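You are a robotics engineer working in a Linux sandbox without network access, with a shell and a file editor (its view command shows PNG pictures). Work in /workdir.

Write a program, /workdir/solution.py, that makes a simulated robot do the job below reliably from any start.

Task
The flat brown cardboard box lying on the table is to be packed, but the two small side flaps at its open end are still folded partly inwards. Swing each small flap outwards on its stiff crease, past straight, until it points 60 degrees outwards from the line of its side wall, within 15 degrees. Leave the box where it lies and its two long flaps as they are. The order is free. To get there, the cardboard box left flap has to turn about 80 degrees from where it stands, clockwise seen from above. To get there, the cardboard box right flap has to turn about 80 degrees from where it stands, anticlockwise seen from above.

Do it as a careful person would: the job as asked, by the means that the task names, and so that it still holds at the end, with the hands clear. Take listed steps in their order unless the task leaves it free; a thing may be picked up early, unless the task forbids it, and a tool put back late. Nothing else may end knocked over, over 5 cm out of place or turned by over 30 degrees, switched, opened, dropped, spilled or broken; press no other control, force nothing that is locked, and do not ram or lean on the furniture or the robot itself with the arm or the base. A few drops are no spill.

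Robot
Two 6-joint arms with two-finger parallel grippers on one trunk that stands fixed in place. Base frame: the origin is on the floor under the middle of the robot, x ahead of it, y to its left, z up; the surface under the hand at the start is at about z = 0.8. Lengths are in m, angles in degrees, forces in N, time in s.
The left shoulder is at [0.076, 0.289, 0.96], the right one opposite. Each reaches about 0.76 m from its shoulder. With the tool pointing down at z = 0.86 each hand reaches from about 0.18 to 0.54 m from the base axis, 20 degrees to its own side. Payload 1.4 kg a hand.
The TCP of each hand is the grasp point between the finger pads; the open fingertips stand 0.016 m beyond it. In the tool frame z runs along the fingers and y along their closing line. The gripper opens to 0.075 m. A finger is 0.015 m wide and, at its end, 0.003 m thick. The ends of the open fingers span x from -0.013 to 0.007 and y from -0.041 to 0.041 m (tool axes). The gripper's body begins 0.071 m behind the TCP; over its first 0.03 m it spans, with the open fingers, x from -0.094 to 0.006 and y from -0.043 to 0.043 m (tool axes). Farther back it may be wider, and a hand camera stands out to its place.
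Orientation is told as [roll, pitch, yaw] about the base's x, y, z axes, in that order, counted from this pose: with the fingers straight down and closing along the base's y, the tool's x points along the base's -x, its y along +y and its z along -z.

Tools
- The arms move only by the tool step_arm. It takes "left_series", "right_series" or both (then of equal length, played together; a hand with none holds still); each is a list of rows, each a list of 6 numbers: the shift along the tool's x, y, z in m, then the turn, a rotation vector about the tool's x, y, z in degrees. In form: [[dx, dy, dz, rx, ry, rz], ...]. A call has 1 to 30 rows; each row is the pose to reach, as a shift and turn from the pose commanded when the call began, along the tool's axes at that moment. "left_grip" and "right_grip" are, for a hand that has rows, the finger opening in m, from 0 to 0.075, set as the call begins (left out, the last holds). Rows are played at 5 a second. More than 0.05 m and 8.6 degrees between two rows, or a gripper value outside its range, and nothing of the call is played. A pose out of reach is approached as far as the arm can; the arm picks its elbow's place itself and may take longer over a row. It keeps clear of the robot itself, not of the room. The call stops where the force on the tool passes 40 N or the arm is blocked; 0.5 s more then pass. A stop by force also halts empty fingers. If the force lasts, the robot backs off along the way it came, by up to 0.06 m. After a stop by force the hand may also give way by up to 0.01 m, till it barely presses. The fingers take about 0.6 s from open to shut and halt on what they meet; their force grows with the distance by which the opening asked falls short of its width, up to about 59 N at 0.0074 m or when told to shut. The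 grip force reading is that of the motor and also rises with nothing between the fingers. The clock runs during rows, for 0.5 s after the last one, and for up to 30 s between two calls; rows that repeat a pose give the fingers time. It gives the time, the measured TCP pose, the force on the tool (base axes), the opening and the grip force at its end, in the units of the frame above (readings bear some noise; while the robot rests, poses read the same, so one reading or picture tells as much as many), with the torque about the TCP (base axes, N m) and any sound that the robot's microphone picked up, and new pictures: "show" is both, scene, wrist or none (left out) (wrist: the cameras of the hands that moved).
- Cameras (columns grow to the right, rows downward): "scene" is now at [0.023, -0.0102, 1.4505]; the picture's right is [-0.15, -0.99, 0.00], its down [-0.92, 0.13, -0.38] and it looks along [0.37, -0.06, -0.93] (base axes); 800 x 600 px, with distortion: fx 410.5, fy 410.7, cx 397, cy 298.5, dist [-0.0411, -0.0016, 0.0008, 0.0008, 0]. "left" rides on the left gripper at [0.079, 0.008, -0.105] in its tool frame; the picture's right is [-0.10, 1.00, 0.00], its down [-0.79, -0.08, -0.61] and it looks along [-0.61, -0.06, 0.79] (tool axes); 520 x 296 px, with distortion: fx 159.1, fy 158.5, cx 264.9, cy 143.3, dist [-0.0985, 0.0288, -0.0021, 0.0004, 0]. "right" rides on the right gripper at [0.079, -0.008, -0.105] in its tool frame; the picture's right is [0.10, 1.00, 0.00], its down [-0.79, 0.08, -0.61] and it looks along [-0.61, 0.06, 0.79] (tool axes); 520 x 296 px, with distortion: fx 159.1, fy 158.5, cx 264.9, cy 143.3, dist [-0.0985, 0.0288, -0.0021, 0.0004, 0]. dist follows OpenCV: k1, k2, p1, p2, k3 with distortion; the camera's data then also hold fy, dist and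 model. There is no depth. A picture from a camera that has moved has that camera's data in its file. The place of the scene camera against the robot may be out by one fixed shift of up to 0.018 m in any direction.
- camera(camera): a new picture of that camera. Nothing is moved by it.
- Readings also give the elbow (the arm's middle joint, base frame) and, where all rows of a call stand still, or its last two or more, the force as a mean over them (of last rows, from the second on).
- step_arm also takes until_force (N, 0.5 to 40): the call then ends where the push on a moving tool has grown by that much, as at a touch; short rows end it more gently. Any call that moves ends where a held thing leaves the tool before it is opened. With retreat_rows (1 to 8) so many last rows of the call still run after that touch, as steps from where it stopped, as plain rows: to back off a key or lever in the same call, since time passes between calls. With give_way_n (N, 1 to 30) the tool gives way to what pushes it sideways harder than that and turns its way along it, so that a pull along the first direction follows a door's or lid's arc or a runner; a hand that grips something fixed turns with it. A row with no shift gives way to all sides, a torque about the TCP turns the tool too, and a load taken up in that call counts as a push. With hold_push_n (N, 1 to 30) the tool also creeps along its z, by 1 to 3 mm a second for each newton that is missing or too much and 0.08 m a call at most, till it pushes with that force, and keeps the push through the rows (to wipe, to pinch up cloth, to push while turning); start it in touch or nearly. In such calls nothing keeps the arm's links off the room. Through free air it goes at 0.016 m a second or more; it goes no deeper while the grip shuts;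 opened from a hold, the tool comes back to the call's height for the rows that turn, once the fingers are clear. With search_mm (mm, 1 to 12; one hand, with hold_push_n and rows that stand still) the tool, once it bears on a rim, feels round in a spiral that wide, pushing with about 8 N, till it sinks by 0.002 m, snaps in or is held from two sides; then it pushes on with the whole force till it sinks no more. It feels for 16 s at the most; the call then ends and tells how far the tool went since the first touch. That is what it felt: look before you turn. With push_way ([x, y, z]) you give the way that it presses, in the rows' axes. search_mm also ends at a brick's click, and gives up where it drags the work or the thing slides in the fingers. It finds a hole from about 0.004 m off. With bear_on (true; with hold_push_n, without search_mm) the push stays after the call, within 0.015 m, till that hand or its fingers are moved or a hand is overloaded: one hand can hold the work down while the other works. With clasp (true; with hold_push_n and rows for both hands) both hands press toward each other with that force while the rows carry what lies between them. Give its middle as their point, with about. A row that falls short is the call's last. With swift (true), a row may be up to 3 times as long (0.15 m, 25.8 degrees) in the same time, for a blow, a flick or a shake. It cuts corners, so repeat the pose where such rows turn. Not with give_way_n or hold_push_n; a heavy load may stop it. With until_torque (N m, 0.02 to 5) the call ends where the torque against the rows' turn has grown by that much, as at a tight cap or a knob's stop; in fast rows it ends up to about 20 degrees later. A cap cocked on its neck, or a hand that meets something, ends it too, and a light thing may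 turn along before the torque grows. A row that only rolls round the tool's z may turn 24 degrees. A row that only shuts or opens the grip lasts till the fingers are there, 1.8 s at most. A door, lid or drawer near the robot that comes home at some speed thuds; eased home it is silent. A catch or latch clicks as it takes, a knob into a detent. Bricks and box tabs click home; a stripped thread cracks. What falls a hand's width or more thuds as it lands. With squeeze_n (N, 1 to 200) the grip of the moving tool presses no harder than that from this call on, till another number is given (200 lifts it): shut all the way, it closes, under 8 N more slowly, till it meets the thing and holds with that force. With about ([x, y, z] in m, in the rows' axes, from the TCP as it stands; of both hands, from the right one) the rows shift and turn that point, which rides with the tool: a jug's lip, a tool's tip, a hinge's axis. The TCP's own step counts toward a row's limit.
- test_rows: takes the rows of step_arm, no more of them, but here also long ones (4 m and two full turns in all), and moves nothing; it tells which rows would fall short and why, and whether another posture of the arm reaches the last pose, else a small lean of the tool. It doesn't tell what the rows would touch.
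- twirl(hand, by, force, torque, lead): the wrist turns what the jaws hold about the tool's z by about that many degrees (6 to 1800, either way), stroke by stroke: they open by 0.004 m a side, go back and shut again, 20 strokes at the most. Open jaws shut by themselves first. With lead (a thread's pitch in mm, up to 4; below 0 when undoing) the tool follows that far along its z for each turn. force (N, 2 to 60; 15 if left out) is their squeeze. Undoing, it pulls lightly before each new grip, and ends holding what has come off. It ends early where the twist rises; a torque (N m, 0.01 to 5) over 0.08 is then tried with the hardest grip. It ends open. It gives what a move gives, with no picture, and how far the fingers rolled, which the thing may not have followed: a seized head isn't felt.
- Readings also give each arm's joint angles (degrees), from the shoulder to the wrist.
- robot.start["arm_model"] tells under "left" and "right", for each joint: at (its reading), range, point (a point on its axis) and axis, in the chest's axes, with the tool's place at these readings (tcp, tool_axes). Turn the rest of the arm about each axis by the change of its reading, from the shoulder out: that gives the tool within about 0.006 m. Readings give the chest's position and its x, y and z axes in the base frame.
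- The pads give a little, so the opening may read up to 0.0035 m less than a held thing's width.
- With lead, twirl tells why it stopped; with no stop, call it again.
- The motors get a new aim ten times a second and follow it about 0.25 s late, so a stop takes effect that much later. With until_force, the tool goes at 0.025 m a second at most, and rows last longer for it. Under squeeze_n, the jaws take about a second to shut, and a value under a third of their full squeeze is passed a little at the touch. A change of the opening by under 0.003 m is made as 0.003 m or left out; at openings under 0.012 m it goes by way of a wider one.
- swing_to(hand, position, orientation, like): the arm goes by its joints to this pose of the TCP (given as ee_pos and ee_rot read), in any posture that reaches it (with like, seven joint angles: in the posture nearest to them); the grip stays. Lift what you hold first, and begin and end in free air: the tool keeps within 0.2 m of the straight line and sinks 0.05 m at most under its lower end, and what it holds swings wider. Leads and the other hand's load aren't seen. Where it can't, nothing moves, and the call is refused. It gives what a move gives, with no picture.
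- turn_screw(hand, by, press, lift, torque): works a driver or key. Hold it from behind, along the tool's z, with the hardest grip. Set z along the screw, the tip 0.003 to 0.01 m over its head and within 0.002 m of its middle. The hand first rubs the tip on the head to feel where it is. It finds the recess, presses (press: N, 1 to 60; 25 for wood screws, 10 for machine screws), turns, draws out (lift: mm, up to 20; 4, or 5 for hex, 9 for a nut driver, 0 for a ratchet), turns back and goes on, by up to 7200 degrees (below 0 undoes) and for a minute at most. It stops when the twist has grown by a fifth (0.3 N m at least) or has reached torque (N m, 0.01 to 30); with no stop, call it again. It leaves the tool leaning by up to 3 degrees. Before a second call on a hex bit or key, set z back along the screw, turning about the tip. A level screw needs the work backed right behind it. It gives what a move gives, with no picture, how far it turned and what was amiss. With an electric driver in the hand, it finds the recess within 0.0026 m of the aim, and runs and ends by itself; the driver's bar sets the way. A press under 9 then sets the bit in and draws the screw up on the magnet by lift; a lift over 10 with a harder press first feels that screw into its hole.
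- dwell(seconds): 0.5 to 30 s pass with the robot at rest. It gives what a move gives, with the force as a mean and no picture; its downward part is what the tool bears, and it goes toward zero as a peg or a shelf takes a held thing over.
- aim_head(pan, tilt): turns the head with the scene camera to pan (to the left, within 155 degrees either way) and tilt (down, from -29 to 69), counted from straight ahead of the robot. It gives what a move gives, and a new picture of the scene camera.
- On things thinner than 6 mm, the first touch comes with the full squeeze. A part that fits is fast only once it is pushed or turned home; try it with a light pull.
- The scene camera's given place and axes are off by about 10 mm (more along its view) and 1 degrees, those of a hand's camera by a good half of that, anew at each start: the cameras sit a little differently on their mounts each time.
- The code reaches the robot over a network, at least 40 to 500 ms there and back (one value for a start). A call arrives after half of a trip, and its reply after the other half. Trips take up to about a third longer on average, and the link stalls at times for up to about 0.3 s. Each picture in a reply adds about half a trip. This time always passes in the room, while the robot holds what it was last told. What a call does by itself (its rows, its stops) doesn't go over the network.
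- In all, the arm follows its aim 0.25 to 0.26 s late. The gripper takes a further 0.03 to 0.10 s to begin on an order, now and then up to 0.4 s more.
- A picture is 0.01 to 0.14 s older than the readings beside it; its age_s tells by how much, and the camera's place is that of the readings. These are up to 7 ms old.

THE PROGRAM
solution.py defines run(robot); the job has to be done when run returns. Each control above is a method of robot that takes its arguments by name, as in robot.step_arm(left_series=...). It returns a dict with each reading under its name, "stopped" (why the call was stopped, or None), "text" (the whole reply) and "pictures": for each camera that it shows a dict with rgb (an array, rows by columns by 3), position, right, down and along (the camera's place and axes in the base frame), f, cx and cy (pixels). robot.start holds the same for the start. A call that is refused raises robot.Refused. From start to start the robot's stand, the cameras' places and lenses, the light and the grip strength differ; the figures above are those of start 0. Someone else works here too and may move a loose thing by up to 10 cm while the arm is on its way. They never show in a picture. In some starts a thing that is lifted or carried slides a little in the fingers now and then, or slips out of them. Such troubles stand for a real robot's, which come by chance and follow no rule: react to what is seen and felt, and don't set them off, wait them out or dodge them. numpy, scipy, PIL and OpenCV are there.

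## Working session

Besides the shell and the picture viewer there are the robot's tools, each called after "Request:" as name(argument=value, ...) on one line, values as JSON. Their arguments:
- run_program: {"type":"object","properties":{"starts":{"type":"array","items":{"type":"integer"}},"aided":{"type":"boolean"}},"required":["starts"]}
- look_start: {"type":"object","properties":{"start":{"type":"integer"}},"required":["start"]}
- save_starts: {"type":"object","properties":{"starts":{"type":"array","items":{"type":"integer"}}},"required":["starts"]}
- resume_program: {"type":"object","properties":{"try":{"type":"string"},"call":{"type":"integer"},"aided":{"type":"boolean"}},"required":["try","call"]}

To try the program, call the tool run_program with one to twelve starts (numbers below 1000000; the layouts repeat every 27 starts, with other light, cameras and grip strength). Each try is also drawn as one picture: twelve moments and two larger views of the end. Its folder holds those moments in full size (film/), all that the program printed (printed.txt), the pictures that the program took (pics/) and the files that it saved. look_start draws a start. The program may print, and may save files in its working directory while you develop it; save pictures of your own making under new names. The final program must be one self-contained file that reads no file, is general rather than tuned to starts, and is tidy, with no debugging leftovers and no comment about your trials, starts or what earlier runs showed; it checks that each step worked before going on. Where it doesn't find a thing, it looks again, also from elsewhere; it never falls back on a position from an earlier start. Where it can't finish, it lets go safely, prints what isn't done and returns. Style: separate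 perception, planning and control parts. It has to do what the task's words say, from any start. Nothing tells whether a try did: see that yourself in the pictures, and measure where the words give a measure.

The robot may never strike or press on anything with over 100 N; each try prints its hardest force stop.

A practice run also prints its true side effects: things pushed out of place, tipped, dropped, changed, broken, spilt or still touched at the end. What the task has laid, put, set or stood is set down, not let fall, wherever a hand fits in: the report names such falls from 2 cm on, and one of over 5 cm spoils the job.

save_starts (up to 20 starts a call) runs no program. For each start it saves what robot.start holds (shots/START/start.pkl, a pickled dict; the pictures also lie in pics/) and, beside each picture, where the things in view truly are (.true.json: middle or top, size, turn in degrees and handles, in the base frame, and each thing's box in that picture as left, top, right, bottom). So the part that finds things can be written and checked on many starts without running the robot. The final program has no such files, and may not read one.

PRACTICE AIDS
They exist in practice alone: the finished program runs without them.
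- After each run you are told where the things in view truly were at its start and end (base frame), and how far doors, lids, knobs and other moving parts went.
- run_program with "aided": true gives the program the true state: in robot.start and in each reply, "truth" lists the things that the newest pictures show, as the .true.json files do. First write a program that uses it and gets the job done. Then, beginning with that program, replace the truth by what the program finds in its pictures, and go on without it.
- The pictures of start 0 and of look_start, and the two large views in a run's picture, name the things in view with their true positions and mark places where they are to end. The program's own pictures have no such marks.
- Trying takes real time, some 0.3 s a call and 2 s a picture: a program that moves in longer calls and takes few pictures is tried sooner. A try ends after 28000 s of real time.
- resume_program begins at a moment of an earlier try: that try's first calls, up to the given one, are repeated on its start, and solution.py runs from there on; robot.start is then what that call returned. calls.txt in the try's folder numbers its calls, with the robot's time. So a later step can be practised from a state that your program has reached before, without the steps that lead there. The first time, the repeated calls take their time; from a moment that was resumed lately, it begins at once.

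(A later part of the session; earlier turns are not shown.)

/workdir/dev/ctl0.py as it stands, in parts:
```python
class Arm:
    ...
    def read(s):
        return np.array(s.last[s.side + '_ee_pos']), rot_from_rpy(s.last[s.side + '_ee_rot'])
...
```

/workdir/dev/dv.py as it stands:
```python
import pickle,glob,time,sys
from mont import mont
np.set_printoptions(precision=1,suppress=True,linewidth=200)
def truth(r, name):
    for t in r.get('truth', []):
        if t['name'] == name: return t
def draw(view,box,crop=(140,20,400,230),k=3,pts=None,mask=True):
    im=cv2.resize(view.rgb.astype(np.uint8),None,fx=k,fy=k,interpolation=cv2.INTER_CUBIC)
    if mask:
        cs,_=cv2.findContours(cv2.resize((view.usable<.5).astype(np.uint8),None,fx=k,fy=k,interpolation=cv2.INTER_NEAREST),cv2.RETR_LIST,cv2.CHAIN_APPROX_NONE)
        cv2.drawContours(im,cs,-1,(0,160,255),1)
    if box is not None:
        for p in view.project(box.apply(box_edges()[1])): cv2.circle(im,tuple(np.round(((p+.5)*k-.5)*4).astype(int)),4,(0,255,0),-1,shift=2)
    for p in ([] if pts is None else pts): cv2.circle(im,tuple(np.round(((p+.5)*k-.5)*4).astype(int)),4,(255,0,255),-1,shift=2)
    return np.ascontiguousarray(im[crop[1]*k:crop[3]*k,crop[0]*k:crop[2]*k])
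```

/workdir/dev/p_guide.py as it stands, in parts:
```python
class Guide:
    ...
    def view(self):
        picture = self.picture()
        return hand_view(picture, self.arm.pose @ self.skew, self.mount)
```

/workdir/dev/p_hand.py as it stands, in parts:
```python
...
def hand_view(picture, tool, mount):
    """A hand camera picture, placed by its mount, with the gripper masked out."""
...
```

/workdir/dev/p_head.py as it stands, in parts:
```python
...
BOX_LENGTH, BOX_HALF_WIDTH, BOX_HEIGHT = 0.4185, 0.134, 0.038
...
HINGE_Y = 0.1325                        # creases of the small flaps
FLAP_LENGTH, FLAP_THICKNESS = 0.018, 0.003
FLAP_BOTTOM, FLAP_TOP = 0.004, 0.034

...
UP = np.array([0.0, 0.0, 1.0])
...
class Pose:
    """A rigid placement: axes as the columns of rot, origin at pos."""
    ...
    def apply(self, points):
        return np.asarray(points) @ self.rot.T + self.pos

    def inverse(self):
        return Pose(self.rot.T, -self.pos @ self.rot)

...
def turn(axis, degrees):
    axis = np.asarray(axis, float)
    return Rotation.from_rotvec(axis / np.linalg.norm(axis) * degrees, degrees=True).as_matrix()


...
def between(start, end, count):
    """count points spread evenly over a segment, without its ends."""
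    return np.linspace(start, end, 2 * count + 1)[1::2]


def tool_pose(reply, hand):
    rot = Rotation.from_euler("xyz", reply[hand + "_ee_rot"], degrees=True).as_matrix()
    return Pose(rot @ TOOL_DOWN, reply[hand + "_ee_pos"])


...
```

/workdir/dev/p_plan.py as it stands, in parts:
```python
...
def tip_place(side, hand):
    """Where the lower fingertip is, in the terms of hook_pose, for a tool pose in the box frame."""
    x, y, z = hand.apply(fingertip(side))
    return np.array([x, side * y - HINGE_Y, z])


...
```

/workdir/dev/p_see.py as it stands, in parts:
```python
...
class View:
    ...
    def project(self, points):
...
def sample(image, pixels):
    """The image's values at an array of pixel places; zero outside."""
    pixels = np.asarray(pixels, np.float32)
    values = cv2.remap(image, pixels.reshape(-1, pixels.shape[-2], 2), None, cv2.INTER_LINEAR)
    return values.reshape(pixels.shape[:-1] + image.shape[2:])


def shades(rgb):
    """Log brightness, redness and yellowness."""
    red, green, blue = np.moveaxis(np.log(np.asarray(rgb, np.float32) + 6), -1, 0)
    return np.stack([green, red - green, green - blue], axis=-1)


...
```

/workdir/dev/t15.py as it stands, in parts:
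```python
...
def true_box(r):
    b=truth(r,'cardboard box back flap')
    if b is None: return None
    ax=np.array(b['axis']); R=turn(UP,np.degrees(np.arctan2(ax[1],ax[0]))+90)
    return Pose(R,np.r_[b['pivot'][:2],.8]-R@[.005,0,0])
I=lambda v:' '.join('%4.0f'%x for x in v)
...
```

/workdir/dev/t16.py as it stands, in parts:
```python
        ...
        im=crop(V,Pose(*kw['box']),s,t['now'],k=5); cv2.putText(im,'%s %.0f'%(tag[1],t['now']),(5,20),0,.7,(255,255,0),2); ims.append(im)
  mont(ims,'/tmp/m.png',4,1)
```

Request:
run_program(starts=[2,3,4,5,6,7], aided=true)

```text
start 2: the program ran to its end; ended at 214 s after 195 calls; force stops 0; side effects: none; picture: runs/010_start2/film.png
truly, at the start (base frame, m): cardboard box left flap middle [0.357, 0.102, 0.819], turned to -20.0 degrees (shut -90.0, open 60.0); cardboard box back flap middle [0.445, 0.007, 0.837], turned to 4.0 degrees (shut -90.0, open 60.0); cardboard box front flap middle [0.445, 0.007, 0.802], turned to -0.9 degrees (shut -90.0, open 60.0); tumbler middle [0.506, -0.244, 0.846], turned -135.0 degrees; cardboard box middle [0.602, 0.164, 0.819], turned -45.0 degrees; cereal bowl middle [0.644, -0.177, 0.834], turned -135.0 degrees; kitchen timer dial middle [0.594, -0.339, 0.848], turned to 0.0 degrees (shut 0.0, open 355.0); kitchen timer middle [0.594, -0.339, 0.817], turned -135.0 degrees
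truly, at the end (base frame, m): cardboard box left flap middle [0.353, 0.113, 0.819], turned to 60.0 degrees (shut -90.0, open 60.0); tumbler middle [0.506, -0.244, 0.846], turned -135.0 degrees; kitchen timer dial middle [0.594, -0.339, 0.848], turned to 0.0 degrees (shut 0.0, open 355.0); kitchen timer middle [0.594, -0.339, 0.817], turned -135.0 degrees
truly, parts that move: cardboard box left flap turns from -90 (shut) to 60 (open) degrees: -20 at the start, -20 to 60 on the way, 60 at the end; cardboard box back flap turns from -90 (shut) to 60 (open) degrees: 4 at the start, 3.7 to 4 on the way, 3.7 at the end; cardboard box front flap turns from -90 (shut) to 60 (open) degrees: -0.9 at the start, -0.9 to -0.6 on the way, -0.6 at the end; kitchen timer dial turns from 0 (shut) to 355 (open) degrees: 0 at the start, 0 to 0 on the way, 0 at the end; cardboard box right flap turns from -90 (shut) to 60 (open) degrees: -20 at the start, -20 to 60 on the way, 60 at the end

start 3: the program ran to its end; ended at 222 s after 199 calls; force stops 0; side effects: none; picture: runs/010_start3/film.png
truly, at the start (base frame, m): cardboard box left flap middle [0.322, 0.066, 0.819], turned to -20.0 degrees (shut -90.0, open 60.0); cardboard box back flap middle [0.41, -0.028, 0.837], turned to 4.0 degrees (shut -90.0, open 60.0); cardboard box front flap middle [0.41, -0.028, 0.802], turned to -0.9 degrees (shut -90.0, open 60.0); tumbler middle [0.47, -0.279, 0.846], turned -135.0 degrees; cereal bowl middle [0.608, -0.212, 0.834], turned -135.0 degrees; cardboard box middle [0.567, 0.128, 0.819], turned -45.0 degrees; kitchen timer dial middle [0.559, -0.375, 0.848], turned to 0.0 degrees (shut 0.0, open 355.0); kitchen timer middle [0.559, -0.375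, 0.817], turned -135.0 degrees
truly, at the end (base frame, m): cardboard box left flap middle [0.318, 0.079, 0.819], turned to 60.0 degrees (shut -90.0, open 60.0); cardboard box right flap middle [0.515, -0.119, 0.819], turned to 60.0 degrees (shut -90.0, open 60.0); tumbler middle [0.47, -0.279, 0.846], turned -135.0 degrees; kitchen timer dial middle [0.559, -0.375, 0.848], turned to 0.0 degrees (shut 0.0, open 355.0); kitchen timer middle [0.559, -0.375, 0.817], turned -135.0 degrees; cardboard box back flap middle [0.41, -0.026, 0.837], turned to 3.7 degrees (shut -90.0, open 60.0); cardboard box front flap middle [0.41, -0.026, 0.802], turned to -0.6 degrees (shut -90.0, open 60.0); cereal bowl middle [0.608, -0.212, 0.834], turned -135.0 degrees
truly, parts that move: cardboard box left flap turns from -90 (shut) to 60 (open) degrees: -20 at the start, -20 to 60 on the way, 60 at the end; cardboard box back flap turns from -90 (shut) to 60 (open) degrees: 4 at the start, 3.7 to 4 on the way, 3.7 at the end; cardboard box front flap turns from -90 (shut) to 60 (open) degrees: -0.9 at the start, -0.9 to -0.6 on the way, -0.6 at the end; kitchen timer dial turns from 0 (shut) to 355 (open) degrees: 0 at the start, 0 to 0 on the way, 0 at the end; cardboard box right flap turns from -90 (shut) to 60 (open) degrees: -20 at the start, -20 to 60 on the way, 60 at the end

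start 4: the program ran to its end; ended at 252 s after 202 calls; force stops 0; side effects: none; picture: runs/010_start4/film.png
truly, at the start (base frame, m): cardboard box left flap middle [0.393, 0.137, 0.819], turned to -20.0 degrees (shut -90.0, open 60.0); cardboard box back flap middle [0.481, 0.042, 0.837], turned to 4.0 degrees (shut -90.0, open 60.0); cardboard box front flap middle [0.481, 0.042, 0.802], turned to -0.9 degrees (shut -90.0, open 60.0); tumbler middle [0.541, -0.208, 0.846], turned -135.0 degrees; cereal bowl middle [0.679, -0.141, 0.834], turned -135.0 degrees
truly, at the end (base frame, m): cardboard box left flap middle [0.388, 0.149, 0.819], turned to 60.0 degrees (shut -90.0, open 60.0); tumbler middle [0.541, -0.208, 0.846], turned -135.0 degrees; kitchen timer dial middle [0.629, -0.304, 0.848], turned to 0.0 degrees (shut 0.0, open 355.0); kitchen timer middle [0.629, -0.304, 0.817], turned -135.0 degrees
truly, parts that move: cardboard box left flap turns from -90 (shut) to 60 (open) degrees: -20 at the start, -20 to 60 on the way, 60 at the end; cardboard box back flap turns from -90 (shut) to 60 (open) degrees: 4 at the start, 3.6 to 4 on the way, 3.6 at the end; cardboard box front flap turns from -90 (shut) to 60 (open) degrees: -0.9 at the start, -0.9 to 1.8 on the way, 1.8 at the end; kitchen timer dial turns from 0 (shut) to 355 (open) degrees: 0 at the start, 0 to 0 on the way, 0 at the end; cutlery drawer slides from 0 (shut) to 330 (open) mm: 0 at the start, 0 to 0 on the way, 0 at the end; cardboard box right flap turns from -90 (shut) to 60 (open) degrees: -20 at the start, -20 to 60 on the way, 60 at the end

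start 5: the program ran to its end; ended at 252 s after 195 calls; force stops 0; side effects: none; picture: runs/010_start5/film.png
truly, at the start (base frame, m): cardboard box left flap middle [0.357, 0.102, 0.819], turned to -20.0 degrees (shut -90.0, open 60.0); cardboard box back flap middle [0.445, 0.007, 0.837], turned to 4.0 degrees (shut -90.0, open 60.0); cardboard box front flap middle [0.445, 0.007, 0.802], turned to -0.9 degrees (shut -90.0, open 60.0); tumbler middle [0.506, -0.244, 0.846], turned -135.0 degrees; cereal bowl middle [0.644, -0.177, 0.834], turned -135.0 degrees; cardboard box middle [0.602, 0.164, 0.819], turned -45.0 degrees; kitchen timer dial middle [0.594, -0.339, 0.848], turned to 0.0 degrees (shut 0.0, open 355.0); kitchen timer middle [0.594, -0.339, 0.817], turned -135.0 degrees
truly, at the end (base frame, m): cardboard box left flap middle [0.352, 0.117, 0.819], turned to 60.0 degrees (shut -90.0, open 60.0); cardboard box right flap middle [0.547, -0.082, 0.819], turned to 60.0 degrees (shut -90.0, open 60.0); tumbler middle [0.506, -0.244, 0.846], turned -135.0 degrees; kitchen timer dial middle [0.594, -0.339, 0.848], turned to 0.0 degrees (shut 0.0, open 355.0); kitchen timer middle [0.594, -0.339, 0.817], turned -135.0 degrees; cardboard box back flap middle [0.443, 0.012, 0.836], turned to 3.5 degrees (shut -90.0, open 60.0)
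truly, parts that move: cardboard box left flap turns from -90 (shut) to 60 (open) degrees: -20 at the start, -20 to 60 on the way, 60 at the end; cardboard box back flap turns from -90 (shut) to 60 (open) degrees: 4 at the start, 3.5 to 4 on the way, 3.5 at the end; cardboard box front flap turns from -90 (shut) to 60 (open) degrees: -0.9 at the start, -0.9 to -0.5 on the way, -0.5 at the end; kitchen timer dial turns from 0 (shut) to 355 (open) degrees: 0 at the start, 0 to 0 on the way, 0 at the end; cardboard box right flap turns from -90 (shut) to 60 (open) degrees: -20 at the start, -20 to 60 on the way, 60 at the end

start 6: the program ran to its end; ended at 263 s after 199 calls; force stops 0; side effects: none; picture: runs/010_start6/film.png
truly, at the start (base frame, m): cardboard box left flap middle [0.322, 0.066, 0.819], turned to -20.0 degrees (shut -90.0, open 60.0); cardboard box back flap middle [0.41, -0.028, 0.837], turned to 4.0 degrees (shut -90.0, open 60.0); cardboard box front flap middle [0.41, -0.028, 0.802], turned to -0.9 degrees (shut -90.0, open 60.0); tumbler middle [0.47, -0.279, 0.846], turned -135.0 degrees; cardboard box middle [0.567, 0.128, 0.819], turned -45.0 degrees; cereal bowl middle [0.608, -0.212, 0.834], turned -135.0 degrees; kitchen timer dial middle [0.559, -0.375, 0.848], turned to 0.0 degrees (shut 0.0, open 355.0); kitchen timer middle [0.559, -0.375, 0.817], turned -135.0 degrees
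truly, at the end (base frame, m): cardboard box left flap middle [0.319, 0.075, 0.819], turned to 60.0 degrees (shut -90.0, open 60.0); tumbler middle [0.47, -0.279, 0.846], turned -135.0 degrees; kitchen timer dial middle [0.559, -0.375, 0.848], turned to 0.0 degrees (shut 0.0, open 355.0); kitchen timer middle [0.559, -0.375, 0.817], turned -135.0 degrees; cardboard box back flap middle [0.412, -0.029, 0.837], turned to 3.7 degrees (shut -90.0, open 60.0); cardboard box front flap middle [0.412, -0.029, 0.802], turned to -0.6 degrees (shut -90.0, open 60.0); cereal bowl middle [0.608, -0.212, 0.834], turned -135.0 degrees
truly, parts that move: cardboard box left flap turns from -90 (shut) to 60 (open) degrees: -20 at the start, -20 to 60 on the way, 60 at the end; cardboard box back flap turns from -90 (shut) to 60 (open) degrees: 4 at the start, 3.7 to 4 on the way, 3.7 at the end; cardboard box front flap turns from -90 (shut) to 60 (open) degrees: -0.9 at the start, -0.9 to -0.6 on the way, -0.6 at the end; kitchen timer dial turns from 0 (shut) to 355 (open) degrees: 0 at the start, 0 to 0 on the way, 0 at the end; cardboard box right flap turns from -90 (shut) to 60 (open) degrees: -20 at the start, -20 to 60 on the way, 60 at the end; cutlery drawer slides from 0 (shut) to 330 (open) mm: 0 at the start, 0 to 0 on the way, 0 at the end

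start 7: the program ran to its end; ended at 229 s after 192 calls; force stops 0; side effects: none; picture: runs/010_start7/film.png
truly, at the start (base frame, m): cardboard box left flap middle [0.393, 0.137, 0.819], turned to -20.0 degrees (shut -90.0, open 60.0); cardboard box back flap middle [0.481, 0.042, 0.837], turned to 4.0 degrees (shut -90.0, open 60.0); tumbler middle [0.541, -0.209, 0.846], turned -135.0 degrees; cardboard box front flap middle [0.481, 0.042, 0.802], turned to -0.9 degrees (shut -90.0, open 60.0); kitchen timer dial middle [0.629, -0.304, 0.848], turned to 0.0 degrees (shut 0.0, open 355.0); cereal bowl middle [0.679, -0.141, 0.834], turned -135.0 degrees; kitchen timer middle [0.629, -0.304, 0.817], turned -135.0 degrees
truly, at the end (base frame, m): cardboard box left flap middle [0.39, 0.147, 0.819], turned to 60.0 degrees (shut -90.0, open 60.0); cardboard box right flap middle [0.587, -0.049, 0.819], turned to 60.0 degrees (shut -90.0, open 60.0); tumbler middle [0.541, -0.209, 0.846], turned -135.0 degrees; kitchen timer dial middle [0.629, -0.304, 0.848], turned to 0.0 degrees (shut 0.0, open 355.0); kitchen timer middle [0.629, -0.304, 0.817], turned -135.0 degrees
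truly, parts that move: cardboard box left flap turns from -90 (shut) to 60 (open) degrees: -20 at the start, -20 to 60 on the way, 60 at the end; cardboard box back flap turns from -90 (shut) to 60 (open) degrees: 4 at the start, 3.6 to 4 on the way, 3.6 at the end; cardboard box front flap turns from -90 (shut) to 60 (open) degrees: -0.9 at the start, -0.9 to -0.5 on the way, -0.5 at the end; kitchen timer dial turns from 0 (shut) to 355 (open) degrees: 0 at the start, 0 to 0 on the way, 0 at the end; cutlery drawer slides from 0 (shut) to 330 (open) mm: 0 at the start, 0 to 0 on the way, 0 at the end; cardboard box right flap turns from -90 (shut) to 60 (open) degrees: -20 at the start, -20 to 60 on the way, 60 at the end
```

```bash
cd /workdir/dev; cat > t17.py <<'EOF'
exec(open('t15.py').read().split("if __name__")[0])
C=[]
for d in sorted(glob.glob('../runs/010_start*')):
    L=pickle.load(open(d+'/log.pkl','rb')); tb0=None; out=[]; s=0; zs=[]; inn={}; sh={}; off={}; last=-20
    for tag,r,kw in L:
        if tag[0]=='step' and 'hand0' in kw and s:
            p=tip_place(s,Pose(*kw['hand0']))*1e3
            if p[0]<26 and p[2]<45: zs.append(p)
        if 'box' not in kw: continue
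        s=tag[0]; tb=true_box(r); tb0=tb0 or tb
        est=tip_place(s or 1,Pose(*kw['hand']))*1e3
        inn.setdefault(tag[1],[]).append(est-tip_place(s or 1,Pose(*kw['before']))*1e3); sh.setdefault(tag[1],[]).append(kw['share'])
        t=truth(r,'cardboard box %s flap'%('left' if s<0 else 'right'))
        if tag[1]=='V4': last=t['now']
        if tag[1]=='C':
            if t['now']>last+3 and t['now']<59.5: C.append([*est,t['now'],s,int(d[-1])])
            last=t['now']
        if tag[1]=='I1': out.append('%s:%.0f (%s)'%(s,t['now'],I((tb0.inverse()@tb).pos[:2]*1e3)))
    zs=np.array(zs); print(d[-6:],' '.join(out),'z %.1f..%.1f'%(zs[:,2].min(),zs[:,2].max()),'lipclear %.1f'%(36-zs[:,2]-(21.4-zs[:,0])*.73).min(),'umin %.1f'%zs[:,0].min())
    print('    inn',{k:int(np.linalg.norm(v,axis=1).max()) for k,v in inn.items()},'share',{k:round(min(v),2).item() for k,v in sh.items()})
C=np.array(C); a=np.radians(C[:,3]); c=C[:,0]*np.sin(a)-C[:,1]*np.cos(a)
A=np.c_[np.ones(len(a)),np.sin(a)]; x=np.linalg.lstsq(A,c,rcond=None)[0]; print(x,(c-A@x).std())
for row,cc in zip(C,c): print(I(row),'%.1f'%cc,end=' |')
EOF
python t17.py
```

```text
start2 -1:48 (   0    0) -1:60 (  -1   -2) 1:31 (  -1   -2) 1:60 (  -1   -1) z 10.4..27.2 lipclear 5.3 umin 5.8
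    inn {'O0': 18, 'O': 13, 'S1': 8, 'A': 5, 'V2': 1, 'V3': 2, 'V4': 1, 'C': 2, 'I1': 2, 'I2': 6} share {'O0': 0.96, 'O': 0.97, 'S1': 0.92, 'A': 0.88, 'V2': 0.96, 'V3': 0.94, 'V4': 0.79, 'C': 0.75, 'I1': 0.96, 'I2': 0.95}
start3 -1:54 (  -0   -1) -1:60 (  -1   -4) 1:59 (  -1   -3) 1:60 (  -2   -2) z 12.0..24.7 lipclear 6.9 umin 7.7
    inn {'O0': 31, 'O': 9, 'S1': 5, 'A': 3, 'V2': 0, 'V3': 2, 'V4': 0, 'C': 3, 'I1': 2, 'I2': 4} share {'O0': 0.97, 'O': 0.99, 'S1': 0.95, 'A': 0.91, 'V2': 0.96, 'V3': 0.96, 'V4': 0.76, 'C': 0.7, 'I1': 0.96, 'I2': 0.83}
start4 -1:54 (  -1   -2) -1:60 (  -1   -2) 1:32 (  -1   -2) 1:60 (  -1   -1) z 10.4..26.5 lipclear 5.6 umin 7.6
    inn {'O0': 22, 'O': 5, 'S1': 6, 'A': 4, 'V2': 1, 'V3': 2, 'V4': 1, 'C': 2, 'I1': 3, 'I2': 4} share {'O0': 0.99, 'O': 0.99, 'S1': 0.89, 'A': 0.93, 'V2': 0.96, 'V3': 0.97, 'V4': 0.81, 'C': 0.76, 'I1': 0.95, 'I2': 0.85}
start5 -1:21 (   1   -5) -1:60 (  -1   -6) 1:60 (  -1   -6) 1:60 (  -1   -4) z 13.0..26.8 lipclear 7.6 umin 8.2
    inn {'O0': 30, 'O': 14, 'S1': 7, 'A': 4, 'V2': 1, 'V3': 2, 'V4': 1, 'C': 5, 'I1': 4, 'I2': 4} share {'O0': 0.94, 'O': 0.99, 'S1': 0.94, 'A': 0.85, 'V2': 0.93, 'V3': 0.94, 'V4': 0.83, 'C': 0.77, 'I1': 0.97, 'I2': 0.94}
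start6 -1:58 (   1   -1) -1:60 (  -0   -1) 1:59 (  -0   -1) 1:60 (  -1    1) z 12.8..23.3 lipclear 8.0 umin 7.5
    inn {'O0': 23, 'O': 10, 'S1': 6, 'A': 3, 'V2': 1, 'V3': 2, 'V4': 0, 'C': 2, 'I1': 3, 'I2': 3} share {'O0': 0.99, 'O': 0.98, 'S1': 0.96, 'A': 0.87, 'V2': 0.96, 'V3': 0.94, 'V4': 0.8, 'C': 0.73, 'I1': 0.95, 'I2': 0.85}
start7 -1:41 (  -1   -1) -1:60 (  -1   -2) 1:22 (  -1   -2) 1:60 (  -2    1) z 11.0..28.2 lipclear 4.0 umin 7.5
    inn {'O0': 30, 'O': 8, 'S1': 8, 'A': 4, 'V2': 1, 'V3': 2, 'V4': 0, 'C': 4, 'I1': 4, 'I2': 4} share {'O0': 0.99, 'O': 0.97, 'S1': 0.94, 'A': 0.93, 'V2': 0.96, 'V3': 0.93, 'V4': 0.79, 'C': 0.72, 'I1': 0.96, 'I2': 0.92}
[2.3 2.4] 0.5370767851890086
  14   -1   13    9   -1    2 3.2 |  11    5   17   46   -1    2 3.9 |  13   -2   16    4    1    2 2.9 |  14    4   17   31    1    2 3.6 |  10    7   16   51    1    2 3.7 |  13   -3   16   -4   -1    3 2.0 |  10    6   18   53   -1    3 4.3 |  10    7   18   59   -1    3 5.0 |  12   -4   17   -4    1    3 2.6 |   9    9   16   58    1    3 3.4 |  15   -2   12   -0   -1    4 1.8 |  11    6   17   53   -1    4 5.2 |  12   -3   16   -5    1    4 2.4 |  13    4   17   32    1    4 3.3 |  11    6   15   45    1    4 3.3 |  10   -3   16  -11   -1    5 1.2 |  12    0   15   21   -1    5 4.1 |  14    4   13   33   -1    5 4.3 |  13   -2   15   -3    1    5 1.5 |  13   -2   14    2   -1    6 2.8 |   9    8   17   58   -1    6 3.4 |  11   -2   15    3    1    6 2.7 |  10    7   15   59    1    6 4.8 |  14   -3   11   -2   -1    7 2.3 |  11    3   15   39   -1    7 4.1 |  14   -2   13   -3    1    7 1.5 |  12    2   16   21    1    7 2.9 |  13    2   16   25    1    7 3.1 |  11    8   16   56    1    7 4.3 |
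```

```bash
cd /workdir/dev; cat > p_flap.py <<'EOF'
def flap_outline_strength(view, box, side, angle):
    """How clearly a picture shows the outline that a small flap has at this angle."""
    along = turn(UP, side * angle)
    corners = np.array([[x, y, z] for x in (0, FLAP_LENGTH) for z in (FLAP_BOTTOM, FLAP_TOP)
                        for y in (-FLAP_THICKNESS / 2, FLAP_THICKNESS / 2)])
    corners = corners @ along.T + [HINGE_X, side * HINGE_Y, 0]
    pixels = view.project(box.apply(corners))
    ring = ConvexHull(pixels).vertices
    strength = 0.0
    for first, second in zip(ring, np.roll(ring, 1)):
        points = between(corners[first], corners[second], 12)
        clear = side * points[:, 1] > BOX_HALF_WIDTH + 0.002
        normal = (pixels[second] - pixels[first])[::-1] * [1, -1]
        length = np.linalg.norm(normal)
        line, normal = view.project(box.apply(points)), normal / length
        step = shades(sample(view.rgb, line + normal)) - shades(sample(view.rgb, line - normal))
        strength += length * np.sqrt(np.linalg.norm(step * [1, 2, 2], axis=-1)) @ clear / len(points)
    return strength


EOF
cat > t18.py <<'EOF'
exec(open('t15.py').read().split("if __name__")[0])
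from scipy.spatial import ConvexHull
HINGE_X=0.001
exec(open('p_flap.py').read())
def load(pat='../runs/010_start*',tags=('A','V2','I1','I2')):
  D=[]
  for d in sorted(glob.glob(pat)):
    for tag,r,kw in pickle.load(open(d+'/log.pkl','rb')):
        if 'box' not in kw or tag[1] not in tags: continue
        s=tag[0]; t=truth(r,'cardboard box %s flap'%('left' if s<0 else 'right'))
        if t is None: continue
        V=hand_view(r['pictures']['right'],tool_pose(r,'right')@Pose(*kw['skew']),Pose(*kw['mount']))
        D.append((d[8:],tag[1],s,t['now'],V,Pose(*kw['box'])))
  return D
if __name__=='__main__':
  D=load()
  from scipy.optimize import minimize
  def tot(x,DD):
    global HINGE_X,HINGE_Y,FLAP_LENGTH,FLAP_THICKNESS,FLAP_BOTTOM,FLAP_TOP
    HINGE_X,HINGE_Y,FLAP_LENGTH,FLAP_THICKNESS,FLAP_BOTTOM,FLAP_TOP=np.array([.001,.1325,.018,.003,.004,.034])+x*1e-3
    return -np.mean([flap_outline_strength(V,b,s,a) for _,_,s,a,V,b in DD])
  for tags in (('I1',),('I2',),('I1','I2')):
    DD=[d for d in D if d[3]>30 and d[1] in tags]
    r=minimize(tot,np.zeros(6),args=(DD,),method='Nelder-Mead',options=dict(maxfev=250,initial_simplex=np.r_[np.zeros((1,6)),np.eye(6)*.7]))
    print(tags,r.x.round(1).tolist(),r.fun,tot(np.zeros(6),DD))
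EOF
time python t18.py
```

```text
('I1',) [-1.1, -0.1, 0.0, -0.9, 3.9, -2.4] -28.204136731618483 -22.59071853088748
('I2',) [-0.9, -0.1, 0.2, -0.6, 2.2, -1.2] -41.34537739854693 -34.37430546252895
('I1', 'I2') [-0.3, 1.2, -1.3, -0.6, 2.4, -2.5] -34.54657655990645 -28.482511996708226
real	0m34.573s
user	0m33.657s
sys	0m1.064s
```

```bash
cd /workdir/dev; sed -i 's/^FLAP_LENGTH, FLAP_THICKNESS = 0.018, 0.003/FLAP_LENGTH, FLAP_THICKNESS = 0.018, 0.0024/; s/^FLAP_BOTTOM, FLAP_TOP = 0.004, 0.034/FLAP_BOTTOM, FLAP_TOP = 0.0065, 0.032/' p_head.py; sed -i 's/^HINGE_X=0.001/HINGE_X=0.0/' t18.py; cat > t19.py <<'EOF'
exec(open('t18.py').read().split("if __name__=='__main__':\n  D=load")[0])
D=load()
ang=np.arange(10,81,2.)
import matplotlib; matplotlib.use('Agg'); import matplotlib.pyplot as plt
fig,ax=plt.subplots(2,4,figsize=(18,8))
for j,tag in enumerate(('A','V2','I1','I2')):
    for d,t,s,a,V,b in D:
        if t!=tag: continue
        c=np.array([flap_outline_strength(V,b,s,x) for x in ang]); k=c.argmax()
        ax[0,j].plot(a,ang[k],'ro' if s<0 else 'bo'); ax[1,j].plot(ang,c,color='g' if a>55 else 'r' if a<0 else 'gray',lw=.7)
    ax[0,j].plot([10,60],[10,60]); ax[0,j].set_title(tag); ax[0,j].grid()
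plt.tight_layout(); plt.savefig('/tmp/m.png',dpi=80)
EOF
python t19.py
```

```text
Traceback (most recent call last):
  File "/workdir/dev/t19.py", line 4, in <module>
    import matplotlib; matplotlib.use('Agg'); import matplotlib.pyplot as plt
    ^^^^^^^^^^^^^^^^^
ModuleNotFoundError: No module named 'matplotlib'
```

View /tmp/m.png

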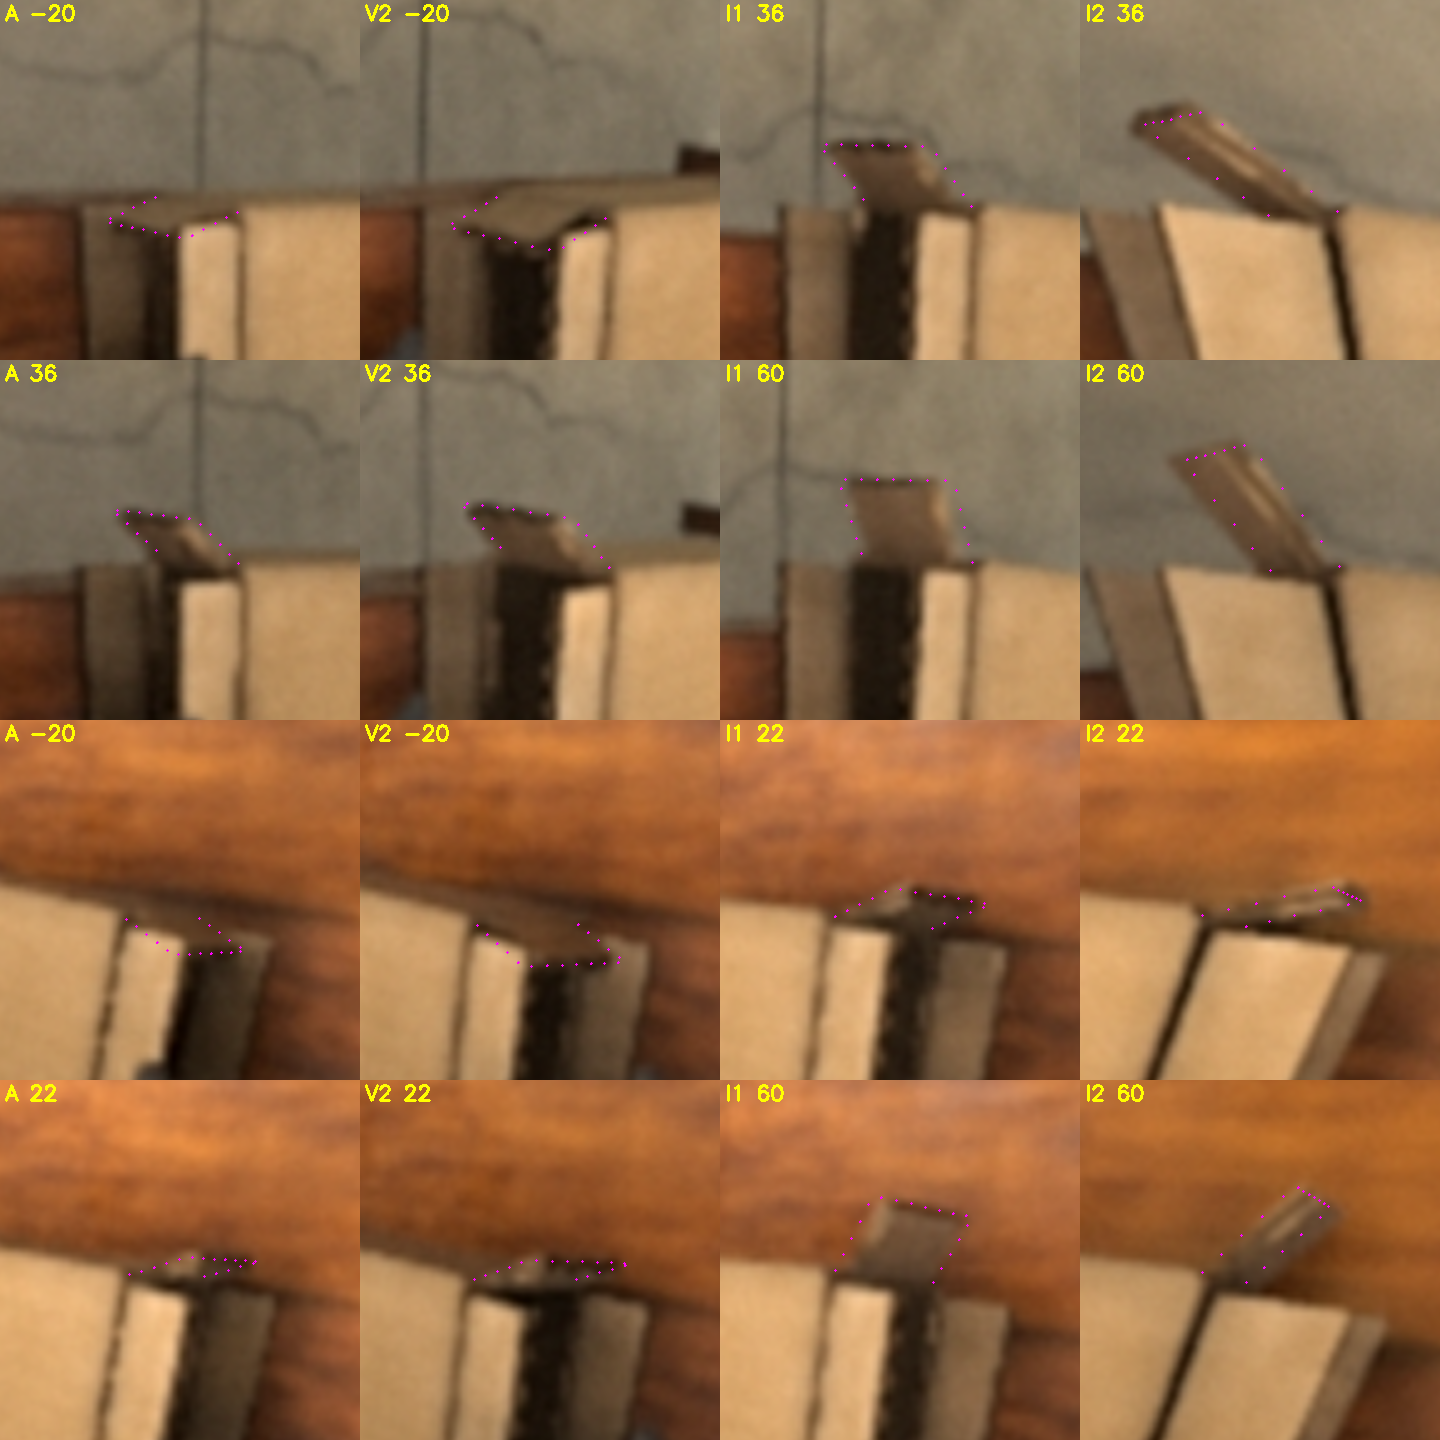

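```bash
cd /workdir/dev; cat > t19.py <<'EOF'
exec(open('t18.py').read().split("if __name__=='__main__':\n  D=load")[0])
D=load(tags=('S1','V2','I1','I2'))
ang=np.arange(10,91,2.)
for j,tag in enumerate(('S1','V2','I1','I2')):
    out=[]
    for d,t,s,a,V,b in D:
        if t!=tag: continue
        c=np.array([flap_outline_strength(V,b,s,x) for x in ang]); k=c.argmax()
        out.append((a,'%.0f>%.0f(%.0f/%.0f)'%(a,ang[k],c[k],np.median(c))))
    print(tag,' '.join(o[1] for o in sorted(out)))
EOF
python t19.py
```

```text
S1 -20>46(12/10) -20>54(10/8) -20>54(11/10) -20>54(14/12) -20>56(10/9) -20>62(12/10)
V2 -20>10(10/8) -20>10(10/9) -20>12(13/9) -20>14(11/8) -20>14(13/8) -20>56(14/13) -20>76(14/13) -20>84(9/8) -20>88(16/12) -20>88(16/13) -20>88(16/13) -20>90(16/13) 21>22(23/12) 22>26(24/16) 31>34(24/15) 32>32(26/15) 41>38(25/11) 48>42(23/12) 54>50(26/12) 54>48(27/13) 58>56(30/14) 59>56(32/18) 59>58(35/19) 60>60(31/17)
I1 21>22(23/11) 22>22(23/16) 31>30(22/14) 32>32(24/14) 41>38(28/12) 48>46(26/13) 54>54(27/16) 54>60(33/21) 58>60(33/18) 59>58(29/18) 59>60(26/19) 60>56(25/17) 60>58(26/19) 60>60(24/18) 60>60(25/17) 60>60(26/19) 60>60(27/17) 60>60(27/21) 60>60(28/18) 60>60(30/19) 60>60(32/19) 60>60(33/21) 60>62(24/18) 60>62(29/19)
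I2 21>22(37/18) 22>28(27/16) 31>34(29/18) 32>34(31/20) 41>38(44/20) 48>46(42/18) 54>54(47/20) 54>54(46/20) 58>58(56/21) 59>58(39/21) 59>58(40/20) 60>56(39/20) 60>58(39/16) 60>58(40/16) 60>58(42/17) 60>58(42/18) 60>58(44/19) 60>60(37/18) 60>60(39/18) 60>60(39/19) 60>60(39/20) 60>60(41/19) 60>60(56/20) 60>62(37/20)
```

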